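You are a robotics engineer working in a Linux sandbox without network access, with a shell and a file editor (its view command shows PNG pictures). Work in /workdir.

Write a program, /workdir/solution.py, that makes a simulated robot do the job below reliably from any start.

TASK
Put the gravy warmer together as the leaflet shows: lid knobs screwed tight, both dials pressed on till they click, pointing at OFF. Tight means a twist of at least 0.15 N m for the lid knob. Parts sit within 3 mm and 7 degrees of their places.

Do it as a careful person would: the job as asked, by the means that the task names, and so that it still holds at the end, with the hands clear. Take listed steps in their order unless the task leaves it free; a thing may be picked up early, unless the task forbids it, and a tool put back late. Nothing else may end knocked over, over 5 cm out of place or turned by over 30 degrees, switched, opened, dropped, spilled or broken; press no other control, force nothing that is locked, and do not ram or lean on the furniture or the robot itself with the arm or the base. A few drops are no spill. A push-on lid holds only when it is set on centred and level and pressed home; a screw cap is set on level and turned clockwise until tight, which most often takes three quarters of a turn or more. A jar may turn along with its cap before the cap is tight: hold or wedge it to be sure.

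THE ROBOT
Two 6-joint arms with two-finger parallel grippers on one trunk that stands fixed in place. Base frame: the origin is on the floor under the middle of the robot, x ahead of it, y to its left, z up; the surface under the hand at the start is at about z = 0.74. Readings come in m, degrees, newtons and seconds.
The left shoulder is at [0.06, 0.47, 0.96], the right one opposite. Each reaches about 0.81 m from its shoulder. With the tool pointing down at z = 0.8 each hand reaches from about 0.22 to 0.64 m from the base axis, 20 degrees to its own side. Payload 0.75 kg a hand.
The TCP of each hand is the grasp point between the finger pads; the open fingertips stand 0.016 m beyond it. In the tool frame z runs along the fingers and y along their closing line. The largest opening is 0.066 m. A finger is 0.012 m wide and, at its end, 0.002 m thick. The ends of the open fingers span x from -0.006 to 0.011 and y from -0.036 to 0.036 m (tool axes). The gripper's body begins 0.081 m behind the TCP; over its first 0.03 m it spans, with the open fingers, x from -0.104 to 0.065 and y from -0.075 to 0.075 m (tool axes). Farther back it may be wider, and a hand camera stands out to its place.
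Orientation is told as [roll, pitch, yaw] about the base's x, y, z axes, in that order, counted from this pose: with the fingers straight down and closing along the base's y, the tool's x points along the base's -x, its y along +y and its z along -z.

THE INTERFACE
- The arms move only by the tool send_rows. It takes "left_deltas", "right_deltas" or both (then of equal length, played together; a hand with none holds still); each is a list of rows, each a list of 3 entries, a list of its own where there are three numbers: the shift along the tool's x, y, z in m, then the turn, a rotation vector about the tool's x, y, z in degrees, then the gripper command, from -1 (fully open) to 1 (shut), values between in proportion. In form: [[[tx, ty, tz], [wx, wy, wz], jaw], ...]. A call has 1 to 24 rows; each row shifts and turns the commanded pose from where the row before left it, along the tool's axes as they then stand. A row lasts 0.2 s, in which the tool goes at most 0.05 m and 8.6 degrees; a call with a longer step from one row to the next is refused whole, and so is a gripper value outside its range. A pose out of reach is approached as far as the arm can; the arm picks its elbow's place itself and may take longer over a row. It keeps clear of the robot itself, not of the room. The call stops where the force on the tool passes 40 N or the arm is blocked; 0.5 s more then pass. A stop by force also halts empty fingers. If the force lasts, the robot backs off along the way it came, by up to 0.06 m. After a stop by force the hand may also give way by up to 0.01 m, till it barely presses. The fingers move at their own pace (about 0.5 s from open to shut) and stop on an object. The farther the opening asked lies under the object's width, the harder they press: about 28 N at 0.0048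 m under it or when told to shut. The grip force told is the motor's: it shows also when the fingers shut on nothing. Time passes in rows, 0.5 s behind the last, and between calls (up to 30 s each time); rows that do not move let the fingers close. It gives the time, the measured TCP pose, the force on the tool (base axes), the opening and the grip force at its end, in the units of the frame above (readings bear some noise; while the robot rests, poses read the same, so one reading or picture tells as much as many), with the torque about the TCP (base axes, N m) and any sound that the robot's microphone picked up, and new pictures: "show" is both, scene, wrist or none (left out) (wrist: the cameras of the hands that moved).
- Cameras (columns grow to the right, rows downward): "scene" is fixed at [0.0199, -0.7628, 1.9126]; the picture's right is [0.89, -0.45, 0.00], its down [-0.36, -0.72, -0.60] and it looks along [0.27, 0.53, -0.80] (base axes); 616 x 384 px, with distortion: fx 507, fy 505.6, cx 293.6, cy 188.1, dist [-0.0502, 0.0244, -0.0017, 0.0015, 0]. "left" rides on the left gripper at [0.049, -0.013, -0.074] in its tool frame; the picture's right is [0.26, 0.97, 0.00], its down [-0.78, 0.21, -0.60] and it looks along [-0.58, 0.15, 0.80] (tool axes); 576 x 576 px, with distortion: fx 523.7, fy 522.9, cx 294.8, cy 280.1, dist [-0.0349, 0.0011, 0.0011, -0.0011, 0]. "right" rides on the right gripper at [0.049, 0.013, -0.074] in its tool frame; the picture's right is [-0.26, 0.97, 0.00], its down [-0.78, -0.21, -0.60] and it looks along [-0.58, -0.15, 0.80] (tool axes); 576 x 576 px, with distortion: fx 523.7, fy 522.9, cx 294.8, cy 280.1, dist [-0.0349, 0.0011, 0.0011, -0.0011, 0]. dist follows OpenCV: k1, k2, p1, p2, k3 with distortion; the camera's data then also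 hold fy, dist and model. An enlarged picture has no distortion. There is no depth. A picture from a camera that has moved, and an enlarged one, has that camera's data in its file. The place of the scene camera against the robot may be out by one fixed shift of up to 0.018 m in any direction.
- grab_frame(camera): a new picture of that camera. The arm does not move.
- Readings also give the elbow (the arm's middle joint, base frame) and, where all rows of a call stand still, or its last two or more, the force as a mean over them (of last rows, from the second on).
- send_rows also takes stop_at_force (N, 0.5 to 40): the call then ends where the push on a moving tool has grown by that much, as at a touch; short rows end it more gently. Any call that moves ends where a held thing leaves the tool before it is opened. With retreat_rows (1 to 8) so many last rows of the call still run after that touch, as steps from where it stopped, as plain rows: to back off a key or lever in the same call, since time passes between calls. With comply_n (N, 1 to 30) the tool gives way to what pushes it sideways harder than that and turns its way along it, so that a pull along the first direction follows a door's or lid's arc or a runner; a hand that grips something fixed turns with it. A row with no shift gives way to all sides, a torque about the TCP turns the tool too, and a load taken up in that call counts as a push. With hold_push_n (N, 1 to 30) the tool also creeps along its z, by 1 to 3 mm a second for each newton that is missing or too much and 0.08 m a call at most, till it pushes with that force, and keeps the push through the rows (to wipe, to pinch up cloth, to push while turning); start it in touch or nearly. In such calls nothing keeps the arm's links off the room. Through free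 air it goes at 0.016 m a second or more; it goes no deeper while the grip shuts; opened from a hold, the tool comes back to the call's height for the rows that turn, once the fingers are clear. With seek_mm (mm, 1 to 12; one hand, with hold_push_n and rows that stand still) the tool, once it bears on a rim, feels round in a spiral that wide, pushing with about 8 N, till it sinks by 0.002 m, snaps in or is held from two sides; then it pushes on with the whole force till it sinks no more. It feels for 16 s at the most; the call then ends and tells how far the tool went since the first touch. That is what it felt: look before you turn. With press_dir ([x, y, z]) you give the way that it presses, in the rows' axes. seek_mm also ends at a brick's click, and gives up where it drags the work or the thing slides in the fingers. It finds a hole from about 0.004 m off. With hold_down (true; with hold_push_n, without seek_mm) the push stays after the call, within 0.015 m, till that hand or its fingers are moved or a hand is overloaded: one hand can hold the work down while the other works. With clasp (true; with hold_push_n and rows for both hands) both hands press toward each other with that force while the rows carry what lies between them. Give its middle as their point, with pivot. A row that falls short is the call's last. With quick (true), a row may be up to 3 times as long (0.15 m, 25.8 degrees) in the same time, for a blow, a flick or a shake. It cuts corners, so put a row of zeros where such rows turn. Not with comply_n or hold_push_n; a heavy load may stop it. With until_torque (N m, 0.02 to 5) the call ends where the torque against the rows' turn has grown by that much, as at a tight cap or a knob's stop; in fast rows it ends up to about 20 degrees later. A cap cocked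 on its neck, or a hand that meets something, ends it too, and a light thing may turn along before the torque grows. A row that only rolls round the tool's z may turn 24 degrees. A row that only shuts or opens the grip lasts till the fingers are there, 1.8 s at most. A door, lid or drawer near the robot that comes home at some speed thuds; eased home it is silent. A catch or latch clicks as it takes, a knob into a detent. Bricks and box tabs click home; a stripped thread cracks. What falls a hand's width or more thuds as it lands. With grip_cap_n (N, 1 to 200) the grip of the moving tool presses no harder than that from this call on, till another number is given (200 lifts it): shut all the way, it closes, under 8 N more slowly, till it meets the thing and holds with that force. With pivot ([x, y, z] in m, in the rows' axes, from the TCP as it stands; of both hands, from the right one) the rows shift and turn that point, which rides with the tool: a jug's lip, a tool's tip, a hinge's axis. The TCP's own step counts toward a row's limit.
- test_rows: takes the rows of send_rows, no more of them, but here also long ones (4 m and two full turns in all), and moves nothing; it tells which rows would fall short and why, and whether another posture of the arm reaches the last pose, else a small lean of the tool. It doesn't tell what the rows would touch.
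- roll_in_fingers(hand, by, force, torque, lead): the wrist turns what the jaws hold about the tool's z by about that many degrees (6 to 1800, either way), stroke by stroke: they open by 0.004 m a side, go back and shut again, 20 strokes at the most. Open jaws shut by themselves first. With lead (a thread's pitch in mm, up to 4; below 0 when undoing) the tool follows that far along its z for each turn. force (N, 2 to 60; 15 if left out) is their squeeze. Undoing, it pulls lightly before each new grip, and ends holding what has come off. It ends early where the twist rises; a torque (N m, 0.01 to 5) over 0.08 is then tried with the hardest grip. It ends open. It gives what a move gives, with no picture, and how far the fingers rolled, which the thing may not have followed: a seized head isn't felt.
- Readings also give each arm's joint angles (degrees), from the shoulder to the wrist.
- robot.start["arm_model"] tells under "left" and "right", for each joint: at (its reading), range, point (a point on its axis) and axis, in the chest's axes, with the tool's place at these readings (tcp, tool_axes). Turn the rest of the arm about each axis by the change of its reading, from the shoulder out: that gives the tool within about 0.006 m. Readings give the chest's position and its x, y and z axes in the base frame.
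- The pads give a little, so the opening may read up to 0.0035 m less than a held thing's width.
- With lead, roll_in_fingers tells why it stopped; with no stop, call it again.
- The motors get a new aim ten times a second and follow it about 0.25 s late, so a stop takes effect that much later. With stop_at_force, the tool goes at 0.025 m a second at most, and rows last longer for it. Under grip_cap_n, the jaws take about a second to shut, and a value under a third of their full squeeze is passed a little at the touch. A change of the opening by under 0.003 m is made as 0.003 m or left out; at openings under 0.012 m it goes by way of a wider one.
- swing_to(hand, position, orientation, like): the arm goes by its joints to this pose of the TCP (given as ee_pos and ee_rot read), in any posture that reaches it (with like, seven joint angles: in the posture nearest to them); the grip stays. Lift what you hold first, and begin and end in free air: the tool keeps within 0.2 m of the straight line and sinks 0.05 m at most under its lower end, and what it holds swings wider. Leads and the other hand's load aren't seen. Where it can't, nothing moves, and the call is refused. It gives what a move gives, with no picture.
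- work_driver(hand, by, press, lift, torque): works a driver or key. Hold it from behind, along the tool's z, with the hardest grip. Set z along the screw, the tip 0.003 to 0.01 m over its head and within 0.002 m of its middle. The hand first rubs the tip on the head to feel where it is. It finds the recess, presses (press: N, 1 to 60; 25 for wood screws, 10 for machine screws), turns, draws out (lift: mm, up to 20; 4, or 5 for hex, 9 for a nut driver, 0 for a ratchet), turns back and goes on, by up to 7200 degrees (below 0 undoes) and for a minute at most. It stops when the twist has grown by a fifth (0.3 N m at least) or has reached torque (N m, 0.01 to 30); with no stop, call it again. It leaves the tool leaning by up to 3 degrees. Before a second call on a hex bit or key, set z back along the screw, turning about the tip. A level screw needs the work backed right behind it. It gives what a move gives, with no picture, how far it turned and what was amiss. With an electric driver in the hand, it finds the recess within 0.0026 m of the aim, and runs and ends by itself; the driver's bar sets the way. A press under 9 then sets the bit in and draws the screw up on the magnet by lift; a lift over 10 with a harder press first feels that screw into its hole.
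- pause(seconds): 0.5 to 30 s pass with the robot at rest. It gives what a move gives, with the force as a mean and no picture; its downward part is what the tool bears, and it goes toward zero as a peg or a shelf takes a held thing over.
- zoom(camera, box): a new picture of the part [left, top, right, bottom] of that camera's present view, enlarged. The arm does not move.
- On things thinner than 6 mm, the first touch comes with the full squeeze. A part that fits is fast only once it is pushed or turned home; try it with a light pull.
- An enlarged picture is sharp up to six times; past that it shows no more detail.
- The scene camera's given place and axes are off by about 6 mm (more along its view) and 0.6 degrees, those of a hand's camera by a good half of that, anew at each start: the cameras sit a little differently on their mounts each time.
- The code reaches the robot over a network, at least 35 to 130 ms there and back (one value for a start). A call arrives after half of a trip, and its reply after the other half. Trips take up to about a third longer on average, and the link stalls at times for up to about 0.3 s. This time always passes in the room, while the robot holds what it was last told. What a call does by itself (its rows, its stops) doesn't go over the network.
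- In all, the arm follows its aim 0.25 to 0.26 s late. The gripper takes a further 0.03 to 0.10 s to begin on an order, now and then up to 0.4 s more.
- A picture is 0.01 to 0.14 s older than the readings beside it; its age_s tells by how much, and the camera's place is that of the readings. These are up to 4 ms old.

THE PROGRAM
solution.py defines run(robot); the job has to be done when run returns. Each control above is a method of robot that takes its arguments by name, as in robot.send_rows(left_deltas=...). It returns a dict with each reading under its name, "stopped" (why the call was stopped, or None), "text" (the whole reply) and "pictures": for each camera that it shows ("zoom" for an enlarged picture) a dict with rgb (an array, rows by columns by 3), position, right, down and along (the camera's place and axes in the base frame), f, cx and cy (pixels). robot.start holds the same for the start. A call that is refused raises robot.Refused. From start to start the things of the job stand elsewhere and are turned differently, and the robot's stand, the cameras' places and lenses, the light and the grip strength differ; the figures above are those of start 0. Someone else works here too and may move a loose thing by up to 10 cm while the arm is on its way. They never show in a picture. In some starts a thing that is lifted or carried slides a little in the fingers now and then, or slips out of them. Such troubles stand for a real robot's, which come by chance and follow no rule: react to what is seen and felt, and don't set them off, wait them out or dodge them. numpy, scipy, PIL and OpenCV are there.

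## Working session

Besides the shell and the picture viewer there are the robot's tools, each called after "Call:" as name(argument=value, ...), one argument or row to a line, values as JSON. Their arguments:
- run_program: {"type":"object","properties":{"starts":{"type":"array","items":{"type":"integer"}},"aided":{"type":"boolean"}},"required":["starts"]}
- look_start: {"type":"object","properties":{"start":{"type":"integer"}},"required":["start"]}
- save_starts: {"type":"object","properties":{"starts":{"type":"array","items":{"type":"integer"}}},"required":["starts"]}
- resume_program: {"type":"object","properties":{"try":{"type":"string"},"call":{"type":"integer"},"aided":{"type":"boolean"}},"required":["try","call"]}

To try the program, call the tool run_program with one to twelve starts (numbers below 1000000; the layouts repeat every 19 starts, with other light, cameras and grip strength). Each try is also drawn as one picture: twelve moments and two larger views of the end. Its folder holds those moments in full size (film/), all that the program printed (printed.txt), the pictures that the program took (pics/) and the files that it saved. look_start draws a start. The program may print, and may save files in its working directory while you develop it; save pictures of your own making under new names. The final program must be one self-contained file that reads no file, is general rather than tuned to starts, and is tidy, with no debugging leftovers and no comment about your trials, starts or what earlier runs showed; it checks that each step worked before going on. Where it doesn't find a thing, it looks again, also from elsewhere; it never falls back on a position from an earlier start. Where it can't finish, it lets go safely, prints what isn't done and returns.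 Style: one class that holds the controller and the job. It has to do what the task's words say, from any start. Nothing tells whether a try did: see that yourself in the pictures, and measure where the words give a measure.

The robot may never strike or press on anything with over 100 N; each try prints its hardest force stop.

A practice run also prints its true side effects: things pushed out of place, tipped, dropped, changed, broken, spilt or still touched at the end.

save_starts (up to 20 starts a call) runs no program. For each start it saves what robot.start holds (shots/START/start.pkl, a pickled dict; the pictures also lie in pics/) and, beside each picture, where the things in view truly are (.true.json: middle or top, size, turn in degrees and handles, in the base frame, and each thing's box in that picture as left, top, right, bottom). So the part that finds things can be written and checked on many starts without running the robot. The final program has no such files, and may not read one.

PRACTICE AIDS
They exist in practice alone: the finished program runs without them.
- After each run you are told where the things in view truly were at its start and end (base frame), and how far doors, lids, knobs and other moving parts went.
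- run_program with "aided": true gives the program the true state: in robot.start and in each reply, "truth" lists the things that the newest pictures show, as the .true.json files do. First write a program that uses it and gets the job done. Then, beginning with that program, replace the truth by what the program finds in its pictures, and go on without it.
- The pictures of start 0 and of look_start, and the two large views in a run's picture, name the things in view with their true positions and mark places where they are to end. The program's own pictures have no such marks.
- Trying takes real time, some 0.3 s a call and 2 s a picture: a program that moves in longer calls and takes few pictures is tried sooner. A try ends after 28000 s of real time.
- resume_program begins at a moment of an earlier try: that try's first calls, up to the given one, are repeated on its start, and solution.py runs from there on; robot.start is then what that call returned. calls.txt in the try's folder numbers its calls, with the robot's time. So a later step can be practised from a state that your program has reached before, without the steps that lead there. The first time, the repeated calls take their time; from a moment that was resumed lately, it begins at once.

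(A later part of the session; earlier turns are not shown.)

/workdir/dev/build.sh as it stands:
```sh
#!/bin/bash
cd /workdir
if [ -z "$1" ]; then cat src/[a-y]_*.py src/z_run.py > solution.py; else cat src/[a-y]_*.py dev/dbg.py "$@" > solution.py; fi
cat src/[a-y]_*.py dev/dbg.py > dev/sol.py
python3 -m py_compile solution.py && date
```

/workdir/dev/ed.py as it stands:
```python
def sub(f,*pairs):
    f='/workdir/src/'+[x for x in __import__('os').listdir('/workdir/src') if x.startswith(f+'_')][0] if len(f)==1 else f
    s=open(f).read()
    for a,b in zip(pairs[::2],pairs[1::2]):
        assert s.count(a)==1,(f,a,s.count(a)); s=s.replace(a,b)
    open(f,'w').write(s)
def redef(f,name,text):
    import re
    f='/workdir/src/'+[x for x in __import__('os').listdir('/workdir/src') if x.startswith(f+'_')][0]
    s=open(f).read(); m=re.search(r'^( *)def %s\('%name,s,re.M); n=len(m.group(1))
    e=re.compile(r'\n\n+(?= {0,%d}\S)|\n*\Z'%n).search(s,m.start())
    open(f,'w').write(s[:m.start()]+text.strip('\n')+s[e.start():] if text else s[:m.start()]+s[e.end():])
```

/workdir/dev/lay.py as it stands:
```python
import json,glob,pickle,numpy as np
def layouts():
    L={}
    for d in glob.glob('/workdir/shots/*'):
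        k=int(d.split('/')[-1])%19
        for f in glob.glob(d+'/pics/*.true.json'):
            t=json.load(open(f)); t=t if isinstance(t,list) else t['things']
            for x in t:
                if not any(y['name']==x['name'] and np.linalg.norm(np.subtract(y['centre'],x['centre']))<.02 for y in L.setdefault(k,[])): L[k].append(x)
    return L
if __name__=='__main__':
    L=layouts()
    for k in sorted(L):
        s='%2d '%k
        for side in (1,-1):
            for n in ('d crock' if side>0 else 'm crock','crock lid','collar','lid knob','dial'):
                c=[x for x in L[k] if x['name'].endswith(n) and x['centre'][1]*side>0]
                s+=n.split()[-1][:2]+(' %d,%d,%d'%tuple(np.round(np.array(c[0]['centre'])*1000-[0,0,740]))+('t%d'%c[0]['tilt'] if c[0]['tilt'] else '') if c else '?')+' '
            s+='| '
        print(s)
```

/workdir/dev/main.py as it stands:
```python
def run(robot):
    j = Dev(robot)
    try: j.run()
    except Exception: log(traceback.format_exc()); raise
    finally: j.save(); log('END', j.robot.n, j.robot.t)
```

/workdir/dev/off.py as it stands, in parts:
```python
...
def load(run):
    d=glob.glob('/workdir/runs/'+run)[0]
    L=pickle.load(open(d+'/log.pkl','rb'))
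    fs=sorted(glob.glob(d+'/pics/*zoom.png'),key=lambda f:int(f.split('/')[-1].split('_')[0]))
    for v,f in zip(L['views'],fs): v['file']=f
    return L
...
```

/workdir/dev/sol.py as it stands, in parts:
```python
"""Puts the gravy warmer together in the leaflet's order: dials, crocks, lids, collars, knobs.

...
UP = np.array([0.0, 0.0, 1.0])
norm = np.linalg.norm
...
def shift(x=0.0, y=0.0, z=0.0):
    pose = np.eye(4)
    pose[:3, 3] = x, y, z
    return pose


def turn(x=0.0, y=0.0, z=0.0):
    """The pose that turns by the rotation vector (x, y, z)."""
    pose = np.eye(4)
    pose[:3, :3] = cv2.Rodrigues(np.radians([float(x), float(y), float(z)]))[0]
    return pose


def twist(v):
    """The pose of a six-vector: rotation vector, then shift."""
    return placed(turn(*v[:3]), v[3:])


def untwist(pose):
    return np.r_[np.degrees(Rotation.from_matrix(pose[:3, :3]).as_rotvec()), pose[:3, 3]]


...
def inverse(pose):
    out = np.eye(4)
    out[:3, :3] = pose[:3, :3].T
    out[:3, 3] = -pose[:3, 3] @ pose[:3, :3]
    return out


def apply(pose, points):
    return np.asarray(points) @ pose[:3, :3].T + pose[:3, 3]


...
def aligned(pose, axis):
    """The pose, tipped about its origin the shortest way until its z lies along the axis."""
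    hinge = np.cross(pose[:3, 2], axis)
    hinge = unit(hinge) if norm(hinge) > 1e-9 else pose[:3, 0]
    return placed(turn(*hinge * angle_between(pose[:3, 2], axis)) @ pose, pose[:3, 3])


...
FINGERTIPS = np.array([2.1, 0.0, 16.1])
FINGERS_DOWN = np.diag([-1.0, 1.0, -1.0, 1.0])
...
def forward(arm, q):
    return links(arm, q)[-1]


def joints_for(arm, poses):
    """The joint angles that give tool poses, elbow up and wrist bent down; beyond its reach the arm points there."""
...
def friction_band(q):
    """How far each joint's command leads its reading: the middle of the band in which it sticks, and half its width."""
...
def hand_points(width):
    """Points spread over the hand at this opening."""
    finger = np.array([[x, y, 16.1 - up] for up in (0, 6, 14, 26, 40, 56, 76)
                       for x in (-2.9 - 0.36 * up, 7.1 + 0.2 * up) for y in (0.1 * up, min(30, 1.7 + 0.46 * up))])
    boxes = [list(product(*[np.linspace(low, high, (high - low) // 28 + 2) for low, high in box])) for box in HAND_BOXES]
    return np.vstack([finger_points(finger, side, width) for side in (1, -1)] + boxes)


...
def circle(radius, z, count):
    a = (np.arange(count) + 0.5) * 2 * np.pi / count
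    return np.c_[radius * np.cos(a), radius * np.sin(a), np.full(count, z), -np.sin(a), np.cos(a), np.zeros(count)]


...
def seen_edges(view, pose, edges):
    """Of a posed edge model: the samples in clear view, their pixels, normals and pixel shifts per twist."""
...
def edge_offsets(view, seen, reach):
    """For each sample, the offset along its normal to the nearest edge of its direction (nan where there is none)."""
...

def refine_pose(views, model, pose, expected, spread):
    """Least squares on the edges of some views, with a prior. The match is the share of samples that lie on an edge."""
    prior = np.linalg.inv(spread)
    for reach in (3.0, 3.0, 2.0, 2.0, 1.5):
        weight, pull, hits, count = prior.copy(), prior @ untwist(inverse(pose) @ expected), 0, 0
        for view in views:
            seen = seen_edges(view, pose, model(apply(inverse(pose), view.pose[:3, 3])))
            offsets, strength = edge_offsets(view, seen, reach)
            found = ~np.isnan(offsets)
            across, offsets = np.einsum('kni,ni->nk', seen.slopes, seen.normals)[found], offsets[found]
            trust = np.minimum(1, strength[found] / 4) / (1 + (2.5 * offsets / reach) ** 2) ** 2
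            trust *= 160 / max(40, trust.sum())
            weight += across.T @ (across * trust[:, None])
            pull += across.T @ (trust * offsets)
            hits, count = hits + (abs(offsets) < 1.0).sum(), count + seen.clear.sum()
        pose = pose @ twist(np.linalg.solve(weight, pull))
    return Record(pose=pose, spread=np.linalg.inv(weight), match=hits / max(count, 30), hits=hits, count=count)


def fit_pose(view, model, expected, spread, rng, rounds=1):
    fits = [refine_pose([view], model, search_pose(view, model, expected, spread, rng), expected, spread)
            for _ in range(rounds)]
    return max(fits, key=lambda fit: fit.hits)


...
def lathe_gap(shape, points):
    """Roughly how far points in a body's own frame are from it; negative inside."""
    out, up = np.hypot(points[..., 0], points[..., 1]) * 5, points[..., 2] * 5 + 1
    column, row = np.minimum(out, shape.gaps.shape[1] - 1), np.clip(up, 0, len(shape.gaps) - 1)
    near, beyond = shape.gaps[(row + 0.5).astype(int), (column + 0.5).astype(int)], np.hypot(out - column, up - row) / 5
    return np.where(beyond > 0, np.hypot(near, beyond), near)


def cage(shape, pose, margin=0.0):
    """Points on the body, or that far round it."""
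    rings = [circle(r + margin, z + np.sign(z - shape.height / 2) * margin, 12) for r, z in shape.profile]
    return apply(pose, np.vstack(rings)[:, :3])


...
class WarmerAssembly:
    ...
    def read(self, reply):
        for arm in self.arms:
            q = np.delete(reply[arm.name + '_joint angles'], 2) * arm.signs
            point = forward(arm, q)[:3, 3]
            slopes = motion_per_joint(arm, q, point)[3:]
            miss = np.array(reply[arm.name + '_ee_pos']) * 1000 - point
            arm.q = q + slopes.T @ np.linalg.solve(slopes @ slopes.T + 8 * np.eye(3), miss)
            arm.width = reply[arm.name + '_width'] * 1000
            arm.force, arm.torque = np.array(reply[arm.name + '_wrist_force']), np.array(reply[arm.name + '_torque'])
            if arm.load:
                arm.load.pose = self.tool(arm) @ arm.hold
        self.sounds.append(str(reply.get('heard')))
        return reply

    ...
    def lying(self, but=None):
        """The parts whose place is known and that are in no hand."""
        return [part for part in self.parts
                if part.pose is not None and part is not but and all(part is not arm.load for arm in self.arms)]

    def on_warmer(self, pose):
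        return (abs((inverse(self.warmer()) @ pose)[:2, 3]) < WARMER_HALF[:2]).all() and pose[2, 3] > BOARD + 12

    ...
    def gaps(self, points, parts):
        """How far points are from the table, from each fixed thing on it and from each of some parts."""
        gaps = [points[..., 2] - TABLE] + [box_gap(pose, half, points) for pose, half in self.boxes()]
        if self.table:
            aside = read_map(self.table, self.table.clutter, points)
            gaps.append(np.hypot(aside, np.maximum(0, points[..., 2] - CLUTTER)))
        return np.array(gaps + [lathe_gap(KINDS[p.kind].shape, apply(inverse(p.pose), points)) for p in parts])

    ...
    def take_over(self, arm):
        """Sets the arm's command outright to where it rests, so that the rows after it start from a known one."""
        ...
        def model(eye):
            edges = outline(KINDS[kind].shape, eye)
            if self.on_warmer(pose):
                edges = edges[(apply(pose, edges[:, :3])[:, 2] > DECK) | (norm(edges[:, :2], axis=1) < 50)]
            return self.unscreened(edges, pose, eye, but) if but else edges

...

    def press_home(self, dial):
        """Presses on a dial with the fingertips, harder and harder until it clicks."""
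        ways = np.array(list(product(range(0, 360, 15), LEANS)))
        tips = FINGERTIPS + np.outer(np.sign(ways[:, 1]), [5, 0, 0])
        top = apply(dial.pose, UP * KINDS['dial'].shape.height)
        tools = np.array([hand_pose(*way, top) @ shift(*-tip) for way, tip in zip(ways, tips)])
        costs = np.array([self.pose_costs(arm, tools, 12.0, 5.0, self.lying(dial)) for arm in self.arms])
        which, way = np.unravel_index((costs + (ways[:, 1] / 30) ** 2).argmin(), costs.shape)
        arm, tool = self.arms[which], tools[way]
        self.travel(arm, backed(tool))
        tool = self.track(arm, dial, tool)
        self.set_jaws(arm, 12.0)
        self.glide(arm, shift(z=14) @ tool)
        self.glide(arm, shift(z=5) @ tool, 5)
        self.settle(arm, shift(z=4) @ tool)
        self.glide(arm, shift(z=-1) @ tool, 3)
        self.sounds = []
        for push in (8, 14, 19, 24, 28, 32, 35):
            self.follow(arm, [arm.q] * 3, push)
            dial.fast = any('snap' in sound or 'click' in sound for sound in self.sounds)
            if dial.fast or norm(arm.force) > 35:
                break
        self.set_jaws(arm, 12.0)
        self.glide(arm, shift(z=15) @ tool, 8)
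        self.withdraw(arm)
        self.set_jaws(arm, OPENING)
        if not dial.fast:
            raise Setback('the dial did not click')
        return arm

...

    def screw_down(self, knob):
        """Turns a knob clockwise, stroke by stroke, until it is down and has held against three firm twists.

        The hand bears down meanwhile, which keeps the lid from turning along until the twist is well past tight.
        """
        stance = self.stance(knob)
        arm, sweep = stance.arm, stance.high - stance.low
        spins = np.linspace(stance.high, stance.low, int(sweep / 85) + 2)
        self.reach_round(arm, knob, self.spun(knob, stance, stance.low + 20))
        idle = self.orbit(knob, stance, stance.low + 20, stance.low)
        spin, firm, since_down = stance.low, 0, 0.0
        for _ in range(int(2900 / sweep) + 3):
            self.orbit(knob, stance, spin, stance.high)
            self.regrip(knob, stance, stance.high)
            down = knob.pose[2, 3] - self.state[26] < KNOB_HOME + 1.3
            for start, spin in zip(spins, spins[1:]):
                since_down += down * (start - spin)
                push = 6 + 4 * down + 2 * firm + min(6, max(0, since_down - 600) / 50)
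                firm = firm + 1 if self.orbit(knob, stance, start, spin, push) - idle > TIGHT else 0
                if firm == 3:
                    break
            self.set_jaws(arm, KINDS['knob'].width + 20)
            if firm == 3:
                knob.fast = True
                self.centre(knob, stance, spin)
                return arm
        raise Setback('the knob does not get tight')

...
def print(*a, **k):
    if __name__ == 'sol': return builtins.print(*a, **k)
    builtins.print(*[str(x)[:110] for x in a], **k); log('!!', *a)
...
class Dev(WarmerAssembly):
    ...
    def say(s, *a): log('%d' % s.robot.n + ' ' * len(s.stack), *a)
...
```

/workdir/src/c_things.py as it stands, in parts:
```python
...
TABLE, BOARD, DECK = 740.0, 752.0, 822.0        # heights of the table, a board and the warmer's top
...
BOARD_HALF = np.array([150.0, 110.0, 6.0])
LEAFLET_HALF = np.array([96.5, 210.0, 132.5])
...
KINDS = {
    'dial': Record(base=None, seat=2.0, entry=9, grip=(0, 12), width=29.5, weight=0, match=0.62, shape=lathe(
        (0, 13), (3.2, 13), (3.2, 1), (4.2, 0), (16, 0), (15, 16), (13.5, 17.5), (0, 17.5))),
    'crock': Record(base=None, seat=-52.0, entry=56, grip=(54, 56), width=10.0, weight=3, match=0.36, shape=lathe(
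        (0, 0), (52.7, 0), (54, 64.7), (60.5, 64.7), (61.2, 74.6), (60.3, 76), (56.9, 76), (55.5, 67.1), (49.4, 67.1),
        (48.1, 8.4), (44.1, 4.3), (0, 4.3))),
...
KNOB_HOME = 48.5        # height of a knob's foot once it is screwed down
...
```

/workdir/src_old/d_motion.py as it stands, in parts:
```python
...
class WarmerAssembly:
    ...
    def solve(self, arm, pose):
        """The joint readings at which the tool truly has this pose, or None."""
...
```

View /workdir/v/a.png

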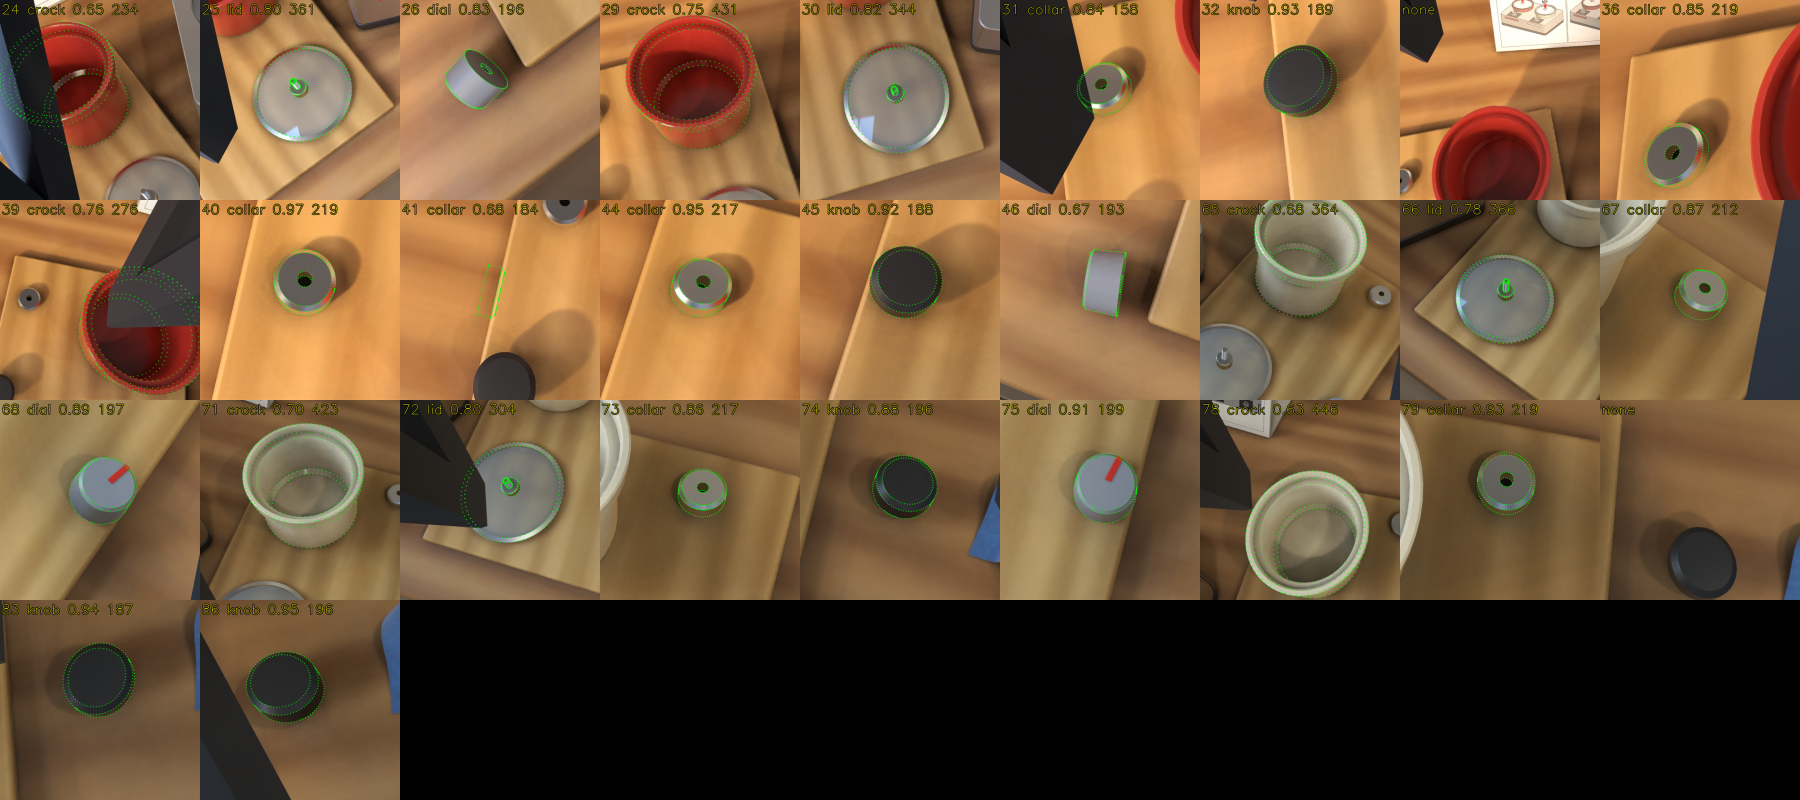

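```bash
cd /workdir/dev && python3 - <<'E'
from ed import *
redef('b','refine_pose','''
def refine_pose(view, model, pose, expected, spread):
    """Least squares on the edges of a view, with a prior.

    The match is the share of samples that lie on an edge; it is less where those of one direction all fail to.
    """
    prior = np.linalg.inv(spread)
    for reach in (3.0, 3.0, 2.0, 2.0, 1.5):
        seen = seen_edges(view, pose, model(apply(inverse(pose), view.pose[:3, 3])))
        offsets, strength = edge_offsets(view, seen, reach)
        found, hit = ~np.isnan(offsets), abs(offsets) < 1.0
        across, offsets = np.einsum('kni,ni->nk', seen.slopes, seen.normals)[found], offsets[found]
        trust = np.minimum(1, strength[found] / 4) / (1 + (2.5 * offsets / reach) ** 2) ** 2
        trust *= 160 / max(40, trust.sum())
        weight = prior + across.T @ (across * trust[:, None])
        pull = prior @ untwist(inverse(pose) @ expected) + across.T @ (trust * offsets)
        pose = pose @ twist(np.linalg.solve(weight, pull))
    share, facing = hit.sum() / max(seen.clear.sum(), 30), (circle(1, 0, 12)[:, :2] @ seen.normals.T) ** 4
    worst = ((facing @ hit + 3 * share) / (facing @ seen.clear + 3)).min()
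    return Record(pose=pose, spread=np.linalg.inv(weight), match=min(share, 2 * worst), hits=hit.sum(),
                  count=seen.clear.sum())
''')
sub('b',"refine_pose([view], model,","refine_pose(view, model,")
E
./build.sh dev/main.py
cat > dry.py <<'E'
from off import *
from lay import layouts
import io,contextlib
class Kin(Fake):
    class Refused(Exception): pass
    def __init__(s):
        super().__init__(0); s.t=0; s.twist=0; s.heard=None
    def bind(s,j):
        s.j=j; s.q={a.name:a.q.copy() for a in j.arms}; s.cmd={a.name:forward(a,a.q) for a in j.arms}; s.w={a.name:66. for a in j.arms}
    def reply(s):
        r=dict(stopped=None,text='',time=s.t,heard=s.heard); s.heard=None
        for a in s.j.arms:
            n=a.name; r[n+'_joint angles']=np.insert(s.q[n]*a.signs,2,0); r[n+'_ee_pos']=forward(a,s.q[n])[:3,3]/1000; r[n+'_width']=s.w[n]/1000
            r[n+'_wrist_force']=[0,0,0]; r[n+'_torque']=[0,0,s.twist]
        return r
    def swing_to(s,hand,position,orientation):
        T=shift(*np.array(position)*1000); T[:3,:3]=Rotation.from_euler('xyz',orientation,degrees=True).as_matrix(); s.cmd[hand]=T@FINGERS_DOWN; return s.reply()
    def send_rows(s,**k):
        j=s.j; a=[a for a in j.arms if a.name+'_deltas' in k][0]; n=a.name
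        for t,w,jaw in k[n+'_deltas']:
            assert norm(t)<=.05 and norm(w)<=8.6,(t,w)
            s.cmd[n]=s.cmd[n]@twist(np.r_[w,np.array(t)*1000]); c=joints_for(a,s.cmd[n]); m,h=friction_band(s.q[n])
            if norm(forward(a,c)-s.cmd[n])>.5: j.say('OUT OF REACH',c)
            if not j.pushing: s.q[n]=np.clip(s.q[n],c-m-h,c-m+h)
            s.t+=.2
            T=forward(a,s.q[n]); pts=hand_points(s.w[n])
            near=[p for p in j.parts if p.pose is not None and lathe_gap(KINDS[p.kind].shape,apply(inverse(p.pose)@T,FINGERTIPS[None]-4*UP))[0]<8]
            s.w[n]=(1-jaw)*33 if jaw<.9 or not near else KINDS[near[-1].kind].width
            ps=[p for p in j.lying() if jaw<.5 or not any(p is x for x in near)]
            g=j.gaps(apply(T,pts),ps).min(1); names=['table','warmer','board','board','leaflet','clutter']+[p.kind for p in ps]
            key=('/'.join(j.stack[1:]),names[g.argmin()]); j.worst[key]=min(j.worst.get(key,99),g.min())
            if a.load and j.travelling:
                g=j.gaps(cage(KINDS[a.load.kind].shape,T@a.hold),ps).min(1); key=('carry '+a.load.kind,names[g.argmin()]); j.worst[key]=min(j.worst.get(key,99),g.min()-8)
            if j.travelling:
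                g=j.gaps(apply(T,pts),ps).min(1); key=('travel',names[g.argmin()]); j.worst[key]=min(j.worst.get(key,99),g.min()-8)
        s.t+=.6
        return s.reply()
class Dry(Dev):
    pushing=travelling=False
    def survey(s):
        s.worst={}
        for a in s.arms: s.take_over(a); a.parked=False
        T=s.layout; W=[t for t in T if t['name']=='gravy warmer'][0]; s.state[24:]=W['centre'][0]*1000,W['centre'][1]*1000,DECK,W['yaw']
        box=lambda t,h: (shift(*np.array(t['centre'])*1000)@turn(z=t['yaw']+90),h)
        boxes=[box(t,BOARD_HALF) for t in T if t['name'].endswith('board')]
        lf=[t for t in T if t['name'].endswith('leaflet') and 'yaw' in t]
        lp=box(lf[0],0)[0] if lf else shift(765,0,0); lp[2,3]=748
        boxes.append((lp@shift(-LEAFLET_HALF[0])@turn(y=12)@shift(*LEAFLET_HALF*[1,0,1]),LEAFLET_HALF))
        corner=np.array([-200.,-840]); X,Y=np.meshgrid(np.arange(420)*4+corner[0],np.arange(420)*4+corner[1])
        nap=[t for t in T if t['name'].endswith('napkin')]; nx,ny=np.array(nap[0]['centre'][:2])*1000 if nap else (500,-620)
        s.table=Record(boxes=boxes,cell=4.,corner=corner,clutter=np.maximum(0,np.hypot(X-nx,Y-ny)-90),inland=np.maximum(0,X-min(b[0][0,3] for b in boxes[:2])+205))
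        for kind in KINDS:
            c=sorted([t for t in T if t['name'].endswith(kind)],key=lambda t:-t['centre'][1]); sh=KINDS[kind].shape
            if len(c)<2: c.append(dict(c[0],centre=[c[0]['centre'][0],-c[0]['centre'][1],.74+sh.height/2000])); s.say('invented',kind)
            for p,t in zip([p for p in s.parts if p.kind==kind],c):
                mid=np.array(t['centre'])*1000
                cands=[shift(*mid)@turn(z=az)@turn(y=t['tilt'])@shift(*-sh.middle) for az in range(0,360,15)]
                p.pose=max(cands,key=lambda P:s.gaps(cage(sh,P),[])[2:4].min()) if 0<t['tilt']<80 else cands[s.rng.integers(24)]
                p.pointer_seen=True
    def follow(s,arm,path,push=0.):
        s.pushing=bool(push)
        if push: s.robot.r.q[arm.name]=path[-1].copy()
        if push>18 and s.stack[-1]=='press_home': s.robot.r.heard='snap'
        super().follow(arm,path,push); s.pushing=False
    def travel(s,*a):
        s.travelling=True; super().travel(*a); s.travelling=False
    def orbit(s,part,stance,a,b,push=0.):
        if push and s.stack[-1]=='screw_down':
            part.pose=shift(z=(b-a)/360*(part.pose[2,3]>DECK+KNOB_HOME))@part.pose; s.robot.r.twist=.3*(part.pose[2,3]<=DECK+KNOB_HOME)
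        r=super().orbit(part,stance,a,b,push); s.robot.r.twist=0; return r
    def look(s,arm,*a): return Record(arm=arm)
    def sight_warmer(s,*a,**k): return True
    def measure(s,arm,part,*a):
        if arm.load is part and part.kind=='crock' and s.on_warmer(part.pose) and part.pose[2,3]<780: part.pose=aligned(part.pose,UP)
        return True
    def base_offset(s,*a): return np.zeros(3)
if __name__=='__main__':
  L=layouts()
  for k in map(int,sys.argv[1:]):
    r=Kin(); j=Dry(r); r.bind(j); j.layout=L[k]; j.save=lambda:0; j.rng=np.random.default_rng(k)
    f=io.StringIO(); t=time.time()
    with contextlib.redirect_stdout(f):
        try: j.run()
        except Exception: print(traceback.format_exc())
    open('/workdir/v/dry%d.txt'%k,'w').write(f.getvalue())
    print('== %d cpu %d sim %d calls %d'%(k,time.time()-t,r.t,j.robot.n),{k:round(float(v),1) for k,v in j.worst.items() if v<1.5})
    print('\n'.join(l for l in f.getvalue().split('\n') if l and not l[0].isdigit() or 'OUT OF' in l or 'via' in l or 'invented' in l)[:1800],flush=True)
E
timeout 550 python3 dry.py 0
```

```text
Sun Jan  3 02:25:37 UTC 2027
== 0 cpu 1 sim 0 calls 2 {}
2 invented knob
Traceback (most recent call last):
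  File "/workdir/dev/dry.py", line 83, in <module>
    try: j.run()
         ~~~~~^^
  File "/workdir/dev/sol.py", line 1570, in run
    self.install(part)
    ~~~~~~~~~~~~^^^^^^
  File "/workdir/dev/sol.py", line 1666, in f
    if name == 'install': s.snap(); s.save()
                          ~~~~~~^^
  File "/workdir/dev/sol.py", line 1661, in snap
    s.snaps.append((s.robot.n, pickle.dumps({k: v for k, v in vars(s).items() if k not in ('robot', 'views', 'snaps', 'table', 'last', 'stack')})))
                               ~~~~~~~~~~~~^^^^^^^^^^^^^^^^^^^^^^^^^^^^^^^^^^^^^^^^^^^^^^^^^^^^^^^^^^^^^^^^^^^^^^^^^^^^^^^^^^^^^^^^^^^^^^^^^^^^^^
_pickle.PicklingError: Can't pickle <function <lambda> at 0x7f79e3b2b2e0>: attribute lookup <lambda> on __main__ failed
```

```bash
cd /workdir/dev && sed -i 's/ j.save=lambda:0;//; s/^    pushing=travelling=False/    pushing=travelling=False\n    def save(s): pass/' dry.py && export OMP_NUM_THREADS=1 OPENBLAS_NUM_THREADS=1 && (timeout 550 python3 dry.py 0 2 > ../v/o1.txt & timeout 550 python3 dry.py 1 3 > ../v/o2.txt; wait; cat ../v/o1.txt ../v/o2.txt)
```

```text
== 0 cpu 1 sim 0 calls 2 {}
2 invented knob
Traceback (most recent call last):
  File "/workdir/dev/dry.py", line 84, in <module>
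    try: j.run()
         ~~~~~^^
  File "/workdir/dev/sol.py", line 1570, in run
    self.install(part)
    ~~~~~~~~~~~~^^^^^^
  File "/workdir/dev/sol.py", line 1669, in f
    try: return getattr(WarmerAssembly, name)(s, *a, **k)
                ~~~~~~~~~~~~~~~~~~~~~~~~~~~~~^^^^^^^^^^^^
  File "/workdir/dev/sol.py", line 1526, in install
    arm = self.bring(part)
  File "/workdir/dev/sol.py", line 1302, in bring
    self.inspect(arm, int(stop[0, 3] > 0), self.fitted(KINDS[part.kind].base, part.station) if final else None)
    ~~~~~~~~~~~~^^^^^^^^^^^^^^^^^^^^^^^^^^^^^^^^^^^^^^^^^^^^^^^^^^^^^^^^^^^^^^^^^^^^^^^^^^^^^^^^^^^^^^^^^^^^^^^
  File "/workdir/dev/sol.py", line 1669, in f
    try: return getattr(WarmerAssembly, name)(s, *a, **k)
                ~~~~~~~~~~~~~~~~~~~~~~~~~~~~~^^^^^^^^^^^^
  File "/workdir/dev/sol.py", line 1501, in inspect
    self.check_warmer(arm, SHAFTS[station] if dial else (SHAFTS[station] + 2 * WELLS[station]) / 3 + 30 * UP,
    ~~~~~~~~~~~~~~~~~^^^^^^^^^^^^^^^^^^^^^^^^^^^^^^^^^^^^^^^^^^^^^^^^^^^^^^^^^^^^^^^^^^^^^^^^^^^^^^^^^^^^^^^^
  File "/workdir/dev/sol.py", line 999, in check_warmer
    self.face(arm, apply(self.warmer(), point), distance, aside + turned, lean)
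    ~~~~~~~~~^^^^^^^^^^^^^^^^^^^^^^^^^^^^^^^^^^^^^^^^^^^^^^^^^^^^^^^^^^^^^^^^^^
  File "/workdir/dev/sol.py", line 912, in face
    self.travel(arm, tools[costs.argmin()])
    ~~~~~~~~~~~^^^^^^^^^^^^^^^^^^^^^^^^^^^^
  File "/workdir/dev/dry.py", line 67, in travel
    s.travelling=True; super().travel(*a); s.travelling=False
                       ~~~~~~~~~~~~~~^^^^
== 2 cpu 3 sim 0 calls 2 {}
2 route dial 1 cost 5.9 right lean 20 ('via', array([395.,  55., 822.]), 0) 2.6s
Traceback (most recent call last):
  File "/workdir/dev/dry.py", line 84, in <module>
    try: j.run()
         ~~~~~^^
  File "/workdir/dev/sol.py", line 1570, in run
    self.install(part)
    ~~~~~~~~~~~~^^^^^^
  File "/workdir/dev/sol.py", line 1669, in f
    try: return getattr(WarmerAssembly, name)(s, *a, **k)
                ~~~~~~~~~~~~~~~~~~~~~~~~~~~~~^^^^^^^^^^^^
  File "/workdir/dev/sol.py", line 1526, in install
    arm = self.bring(part)
  File "/workdir/dev/sol.py", line 1302, in bring
    self.inspect(arm, int(stop[0, 3] > 0), self.fitted(KINDS[part.kind].base, part.station) if final else None)
    ~~~~~~~~~~~~^^^^^^^^^^^^^^^^^^^^^^^^^^^^^^^^^^^^^^^^^^^^^^^^^^^^^^^^^^^^^^^^^^^^^^^^^^^^^^^^^^^^^^^^^^^^^^^
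  File "/workdir/dev/sol.py", line 1669, in f
    try: return getattr(WarmerAssembly, name)(s, *a, **k)
                ~~~~~~~~~~~~~~~~~~~~~~~~~~~~~^^^^^^^^^^^^
  File "/workdir/dev/sol.py", line 1501, in inspect
    self.check_warmer(arm, SHAFTS[station] if dial else (SHAFTS[station] + 2 * WELLS[station]) / 3 + 30 * UP,
    ~~~~~~~~~~~~~~~~~^^^^^^^^^^^^^^^^^^^^^^^^^^^^^^^^^^^^^^^^^^^^^^^^^^^^^^^^^^^^^^^^^^^^^^^^^^^^^^^^^^^^^^^^
  File "/workdir/dev/sol.py", line 999, in check_warmer
    self.face(arm, apply(self.warmer(), point), distance, aside + turned, lean)
    ~~~~~~~~~^^^^^^^^^^^^^^^^^^^^^^^^^^^^^^^^^^^^^^^^^^^^^^^^^^^^^^^^^^^^^^^^^^
  File "/workdir/dev/sol.py", line 912, in face
    self.travel(arm, tools[costs.argmin()])
    ~~~~~~~~~~~^^^^^^^^^^^^^^^^^^^^^^^^^^^^
  File "/workdir/dev/dry.py", line 67, in travel
    s.travelling=True; super().travel(*a)
== 1 cpu 1 sim 0 calls 2 {}
Traceback (most recent call last):
  File "/workdir/dev/dry.py", line 84, in <module>
    try: j.run()
         ~~~~~^^
  File "/workdir/dev/sol.py", line 1570, in run
    self.install(part)
    ~~~~~~~~~~~~^^^^^^
  File "/workdir/dev/sol.py", line 1669, in f
    try: return getattr(WarmerAssembly, name)(s, *a, **k)
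                ~~~~~~~~~~~~~~~~~~~~~~~~~~~~~^^^^^^^^^^^^
  File "/workdir/dev/sol.py", line 1526, in install
    arm = self.bring(part)
  File "/workdir/dev/sol.py", line 1302, in bring
    self.inspect(arm, int(stop[0, 3] > 0), self.fitted(KINDS[part.kind].base, part.station) if final else None)
    ~~~~~~~~~~~~^^^^^^^^^^^^^^^^^^^^^^^^^^^^^^^^^^^^^^^^^^^^^^^^^^^^^^^^^^^^^^^^^^^^^^^^^^^^^^^^^^^^^^^^^^^^^^^
  File "/workdir/dev/sol.py", line 1669, in f
    try: return getattr(WarmerAssembly, name)(s, *a, **k)
                ~~~~~~~~~~~~~~~~~~~~~~~~~~~~~^^^^^^^^^^^^
  File "/workdir/dev/sol.py", line 1501, in inspect
    self.check_warmer(arm, SHAFTS[station] if dial else (SHAFTS[station] + 2 * WELLS[station]) / 3 + 30 * UP,
    ~~~~~~~~~~~~~~~~~^^^^^^^^^^^^^^^^^^^^^^^^^^^^^^^^^^^^^^^^^^^^^^^^^^^^^^^^^^^^^^^^^^^^^^^^^^^^^^^^^^^^^^^^
  File "/workdir/dev/sol.py", line 999, in check_warmer
    self.face(arm, apply(self.warmer(), point), distance, aside + turned, lean)
    ~~~~~~~~~^^^^^^^^^^^^^^^^^^^^^^^^^^^^^^^^^^^^^^^^^^^^^^^^^^^^^^^^^^^^^^^^^^
  File "/workdir/dev/sol.py", line 912, in face
    self.travel(arm, tools[costs.argmin()])
    ~~~~~~~~~~~^^^^^^^^^^^^^^^^^^^^^^^^^^^^
  File "/workdir/dev/dry.py", line 67, in travel
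    s.travelling=True; super().travel(*a); s.travelling=False
                       ~~~~~~~~~~~~~~^^^^
  File "/workdir/d
== 3 cpu 1 sim 0 calls 2 {}
Traceback (most recent call last):
  File "/workdir/dev/dry.py", line 84, in <module>
    try: j.run()
         ~~~~~^^
  File "/workdir/dev/sol.py", line 1570, in run
    self.install(part)
    ~~~~~~~~~~~~^^^^^^
  File "/workdir/dev/sol.py", line 1669, in f
    try: return getattr(WarmerAssembly, name)(s, *a, **k)
                ~~~~~~~~~~~~~~~~~~~~~~~~~~~~~^^^^^^^^^^^^
  File "/workdir/dev/sol.py", line 1526, in install
    arm = self.bring(part)
  File "/workdir/dev/sol.py", line 1302, in bring
    self.inspect(arm, int(stop[0, 3] > 0), self.fitted(KINDS[part.kind].base, part.station) if final else None)
    ~~~~~~~~~~~~^^^^^^^^^^^^^^^^^^^^^^^^^^^^^^^^^^^^^^^^^^^^^^^^^^^^^^^^^^^^^^^^^^^^^^^^^^^^^^^^^^^^^^^^^^^^^^^
  File "/workdir/dev/sol.py", line 1669, in f
    try: return getattr(WarmerAssembly, name)(s, *a, **k)
                ~~~~~~~~~~~~~~~~~~~~~~~~~~~~~^^^^^^^^^^^^
  File "/workdir/dev/sol.py", line 1501, in inspect
    self.check_warmer(arm, SHAFTS[station] if dial else (SHAFTS[station] + 2 * WELLS[station]) / 3 + 30 * UP,
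    ~~~~~~~~~~~~~~~~~^^^^^^^^^^^^^^^^^^^^^^^^^^^^^^^^^^^^^^^^^^^^^^^^^^^^^^^^^^^^^^^^^^^^^^^^^^^^^^^^^^^^^^^^
  File "/workdir/dev/sol.py", line 999, in check_warmer
    self.face(arm, apply(self.warmer(), point), distance, aside + turned, lean)
    ~~~~~~~~~^^^^^^^^^^^^^^^^^^^^^^^^^^^^^^^^^^^^^^^^^^^^^^^^^^^^^^^^^^^^^^^^^^
  File "/workdir/dev/sol.py", line 912, in face
    self.travel(arm, tools[costs.argmin()])
    ~~~~~~~~~~~^^^^^^^^^^^^^^^^^^^^^^^^^^^^
  File "/workdir/dev/dry.py", line 67, in travel
    s.travelling=True; super().travel(*a); s.travelling=False
                       ~~~~~~~~~~~~~~^^^^
  File "/workdir/d
```

```bash
cd /workdir/dev && sed -i 's/print(traceback.format_exc())/print(traceback.format_exc(-1))/' dry.py && tail -5 ../v/dry0.txt
```

```text
  File "/workdir/dev/sol.py", line 184, in hand_pose
    return shift(*point) @ turn(z=azimuth) @ turn(y=-lean) @ FINGERS_DOWN
           ~~~~~^^^^^^^^
RecursionError: maximum recursion depth exceeded
```

```bash
cd /workdir/dev && sed -i 's/s.take_over(a); a.parked=False/s.take_over(a)/' dry.py && cat > dry.sh <<'E'
#!/bin/bash
export OMP_NUM_THREADS=1 OPENBLAS_NUM_THREADS=1
cd /workdir/dev; echo "$@" | tr ' ' '\n' | xargs -P2 -n1 timeout 500 python3 dry.py
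E
chmod +x dry.sh; ./dry.sh 0 1 2 3
```

```text
== 1 cpu 34 sim 419 calls 245 {('travel', 'warmer'): -1.6, ('', 'dial'): -0.6, ('', 'crock'): -0.4}
   #33 HEARD snap
   #71 HEARD snap
crock on the red side: the left arm cannot get at the crock
93  route crock 0 cost 17.1 left lean 25 ('via', array([545., 295., 752.]), 0) 1.6s
crock on the red side: the left arm cannot get at the crock
crock on the red side: the left arm cannot get at the crock
crock on the red side: the left arm cannot get at the crock
crock on the red side: the left arm cannot get at the crock
crock on the red side: the left arm cannot get at the crock
crock on the red side: the crock does not go down
Stopped: the crock on the red side could not be fitted.
Not done: the crock on the red side is not in its place.
Not done: the crock on the cream side is not in its place.
Not done: the lid on the red side is not in its place.
Not done: the lid on the cream side is not in its place.
Not done: the collar on the red side is not in its place.
Not done: the collar on the cream side is not in its place.
Not done: the knob on the red side is not in its place.
Not done: the knob on the cream side is not in its place.
== 0 cpu 36 sim 344 calls 201 {('', 'dial'): -0.6, ('point_at_off', 'dial'): -0.8}
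2 invented knob
   #33 HEARD snap
   #92 HEARD snap
crock on the cream side: the right arm cannot get at the crock
crock on the cream side: the right arm cannot get at the crock
crock on the cream side: the right arm cannot get at the crock
crock on the cream side: the right arm cannot get at the crock
crock on the cream side: the right arm cannot get at the crock
crock on the cream side: the right arm cannot get at the crock
crock on the cream side: the right arm cannot get at the crock
Stopped: the crock on the cream side could not be fitted.
Not done: the crock on the red side is not in its place.
Not done: the crock on the cream side is not in its place.
Not done: the lid on the red side is not in its place.
Not done: the lid on the cream side is not in its place.
Not done: the collar on the red side is not in its place.
Not done: the collar on the cream side is not in its place.
Not done: the knob on the red side is not in its place.
Not done: the knob on the cream side is not in its place.
== 2 cpu 28 sim 389 calls 218 {('', 'dial'): -0.8, ('point_at_off', 'dial'): -1.0}
2 route dial 1 cost 5.9 right lean 20 ('via', array([395.,  55., 822.]), 0) 3.4s
   #53 HEARD snap
   #109 HEARD snap
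crock on the red side: the left arm cannot get at the crock
crock on the red side: the left arm cannot get at the crock
crock on the red side: the left arm cannot get at the crock
crock on the red side: the left arm cannot get at the crock
crock on the red side: the left arm cannot get at the crock
crock on the red side: the left arm cannot get at the crock
crock on the red side: the left arm cannot get at the crock
Stopped: the crock on the red side could not be fitted.
Not done: the crock on the red side is not in its place.
Not done: the crock on the cream side is not in its place.
Not done: the lid on the red side is not in its place.
Not done: the lid on the cream side is not in its place.
Not done: the collar on the red side is not in its place.
Not done: the collar on the cream side is not in its place.
Not done: the knob on the red side is not in its place.
Not done: the knob on the cream side is not in its place.
== 3 cpu 41 sim 391 calls 219 {('', 'dial'): -1.0, ('point_at_off', 'dial'): -1.0}
   #52 HEARD snap
   #111 HEARD snap
crock on the red side: the left arm cannot get at the crock
crock on the red side: the left arm cannot get at the crock
crock on the red side: the left arm cannot get at the crock
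crock on the red side: the left arm cannot get at the crock
crock on the red side: the left arm cannot get at the crock
crock on the red side: the left arm cannot get at the crock
crock on the red side: the left arm cannot get at the crock
Stopped: the crock on the red side could not be fitted.
Not done: the crock on the red side is not in its place.
Not done: the crock on the cream side is not in its place.
Not done: the lid on the red side is not in its place.
Not done: the lid on the cream side is not in its place.
Not done: the collar on the red side is not in its place.
Not done: the collar on the cream side is not in its place.
Not done: the knob on the red side is not in its place.
Not done: the knob on the cream side is not in its place.
```

```bash
cd /workdir/dev && cat y4.py; grep -n -i "crock" ycal.py | head -20; grep -i -A12 "crock" ../runs/012_start5/log.txt ../runs/012_start5/printed.txt 2>/dev/null | cut -c1-220 | head -50
```

```text
def run(robot):
    j = Dev(robot); t0 = time.time()
    try:
        prepare(j, True); L = j.arms[0]
        goal = do_stack(j, L, 0, 30, ('crock', 'lid', 'collar', 'knob'))
        def rep():
            j.robot.grab_frame(camera='left'); print('     ', [(t['yaw'], t['tilt'], t['foot_top_z'][0]) for t in (j.true(n, goal[:3, 3]) for n in ('lid knob', 'collar', 'crock lid', 'red crock')) if t])
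        rep()
        P = apply(j.tool(L), [2.1, 0, 12]); P[:2] = goal[:2, 3]; az = heading(P - L.shoulder); now = az; a = 35
        for i in range(16):
            path = around(j, L, P - [0, 0, 1], 30, now, az - a); j.send(L, [loaded(j, L, p, 5) for p in path]); status(j, L, goal, 'turn'); rep()
            j.send(L, [loaded(j, L, path[-1], 0)]); j.set_jaws(L, 50)
            now = az + a; path = around(j, L, P, 30, az - a, now, 7); free(j, L, path); j.settle(L, path[-1]); j.set_jaws(L, 0)
        leave(j, L, 50)
        print(' ' * 2500)
        print(round(time.time() - t0))
    finally:
        j.save()
61:    f = fitpart(j, j.look(L, cage(SHAPES[name], pose, 6)), name, pose, variances(*[8 if name == 'crock' else 2] * 2, .01, *[8 if name == 'crock' else 2] * 3))
88:    if name == 'crock': held(j, L, name)
139:    for name, h, w, z, y, base in (('crock', 56, 40, 66, 54, -52), ('lid', 19, 40, 25, 0, 16), ('collar', 7.5, 45, 35, 0, 38), ('knob', 19, 55, 20, 0, 54)):
150:        z -= 6 if name == 'crock' else 13
../runs/012_start5/printed.txt:crock 0.64 [600.9  302.05 748.42] yaw -89.0
../runs/012_start5/printed.txt-  held 0.53 [ 2.46  3.21 -0.   -4.48  2.58 -3.49] sd [0.05 0.06 0.01 0.08 0.16 0.12] 10.4
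../runs/012_start5/printed.txt-  held 0.55 [  3.98  12.54   0.   -15.87   3.83  -9.3 ] sd [0.06 0.06 0.01 0.08 0.2  0.14] 9.799999999999999
../runs/012_start5/printed.txt-  held 0.62 [ 0.    1.51  0.   -2.28 -0.93 -0.81] sd [0.06 0.05 0.01 0.09 0.24 0.14] 9.799999999999999
../runs/012_start5/printed.txt-    hover [-0.19 -0.26 -0.04 -0.8  -0.9  59.42] F [-5.8  2.  -5.4] T [0.16, -0.32, 0.1] w 9.8
../runs/012_start5/printed.txt-([0.521, 0.108, 0.869], -112.0, 1, [0.829, 0.908], {})
../runs/012_start5/printed.txt-    z36 [-0.08  0.02 -0.31 -1.47 -1.16 34.38] F [3.6 0.4 0.6] T [0.25, 0.06, -0.13] w 9.8
../runs/012_start5/printed.txt-    z18 [-0.02  0.41  0.04 -2.72  0.43 15.82] F [ 1.7 -0.4  0.9] T [0.23, 0.07, -0.23] w 9.8
../runs/012_start5/printed.txt-    z0 [ 0.06 -0.01 -0.14 -0.46 -0.17  0.6 ] F [ 2.3 -1.5  2.3] T [0.27, 0.1, -0.2] w 9.8
../runs/012_start5/printed.txt:crock 0.62 [525.43 109.51 766.69] yaw -109.4
../runs/012_start5/printed.txt-  rel [ -0.31  -1.26 -53.89] ([0.521, 0.109, 0.808], -109.0, 0, [0.77, 0.847], {})
../runs/012_start5/printed.txt-lid 0.54 [447.64 296.89 751.5 ] yaw -89.0
../runs/012_start5/printed.txt-  held 0.57 [ 0.04  0.1   0.   -2.73 -1.78 -1.28] sd [0.05 0.06 0.01 0.08 0.05 0.04] 17.0
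../runs/012_start5/printed.txt-  held 0.48 [ 0.06  0.03  0.    0.07 -0.   -0.11] sd [0.05 0.07 0.01 0.08 0.05 0.04] 17.0
../runs/012_start5/printed.txt-    hover [-0.56 -0.05  0.06  0.34 -1.15 10.32] F [-5.9  4.5  0.6] T [-0.22, -0.11, 0.11] w 17.0
../runs/012_start5/printed.txt-([0.522, 0.107, 0.867], -62.0, 1, [0.846, 0.889], {})
../runs/012_start5/printed.txt-    z7 [-0.29 -0.11 -0.03  0.28 -1.09  7.51] F [-0.4  0.6  5.3] T [0.02, 0.24, 0.01] w 17.0
../runs/012_start5/printed.txt-    z3 [-0.19 -0.44  0.07  1.23 -0.62  5.79] F [ 0.3 -1.1  6.3] T [0.09, 0.18, -0.08] w 17.0
../runs/012_start5/printed.txt-    z0 [ 0.04 -0.71  0.02  1.78 -0.16  5.21] F [-1.7  2.1  8.5] T [0.05, 0.06, 0.01] w 17.0
../runs/012_start5/printed.txt-lid 0.55 [527.17 107.77 835.89] yaw -62.4
../runs/012_start5/printed.txt-  rel [ 1.34  0.56 15.31] ([0.523, 0.107, 0.858], -63.0, 0, [0.838, 0.879], {})
../runs/012_start5/printed.txt-collar 0.92 [612.55 399.53 749.02] yaw 27.0
```

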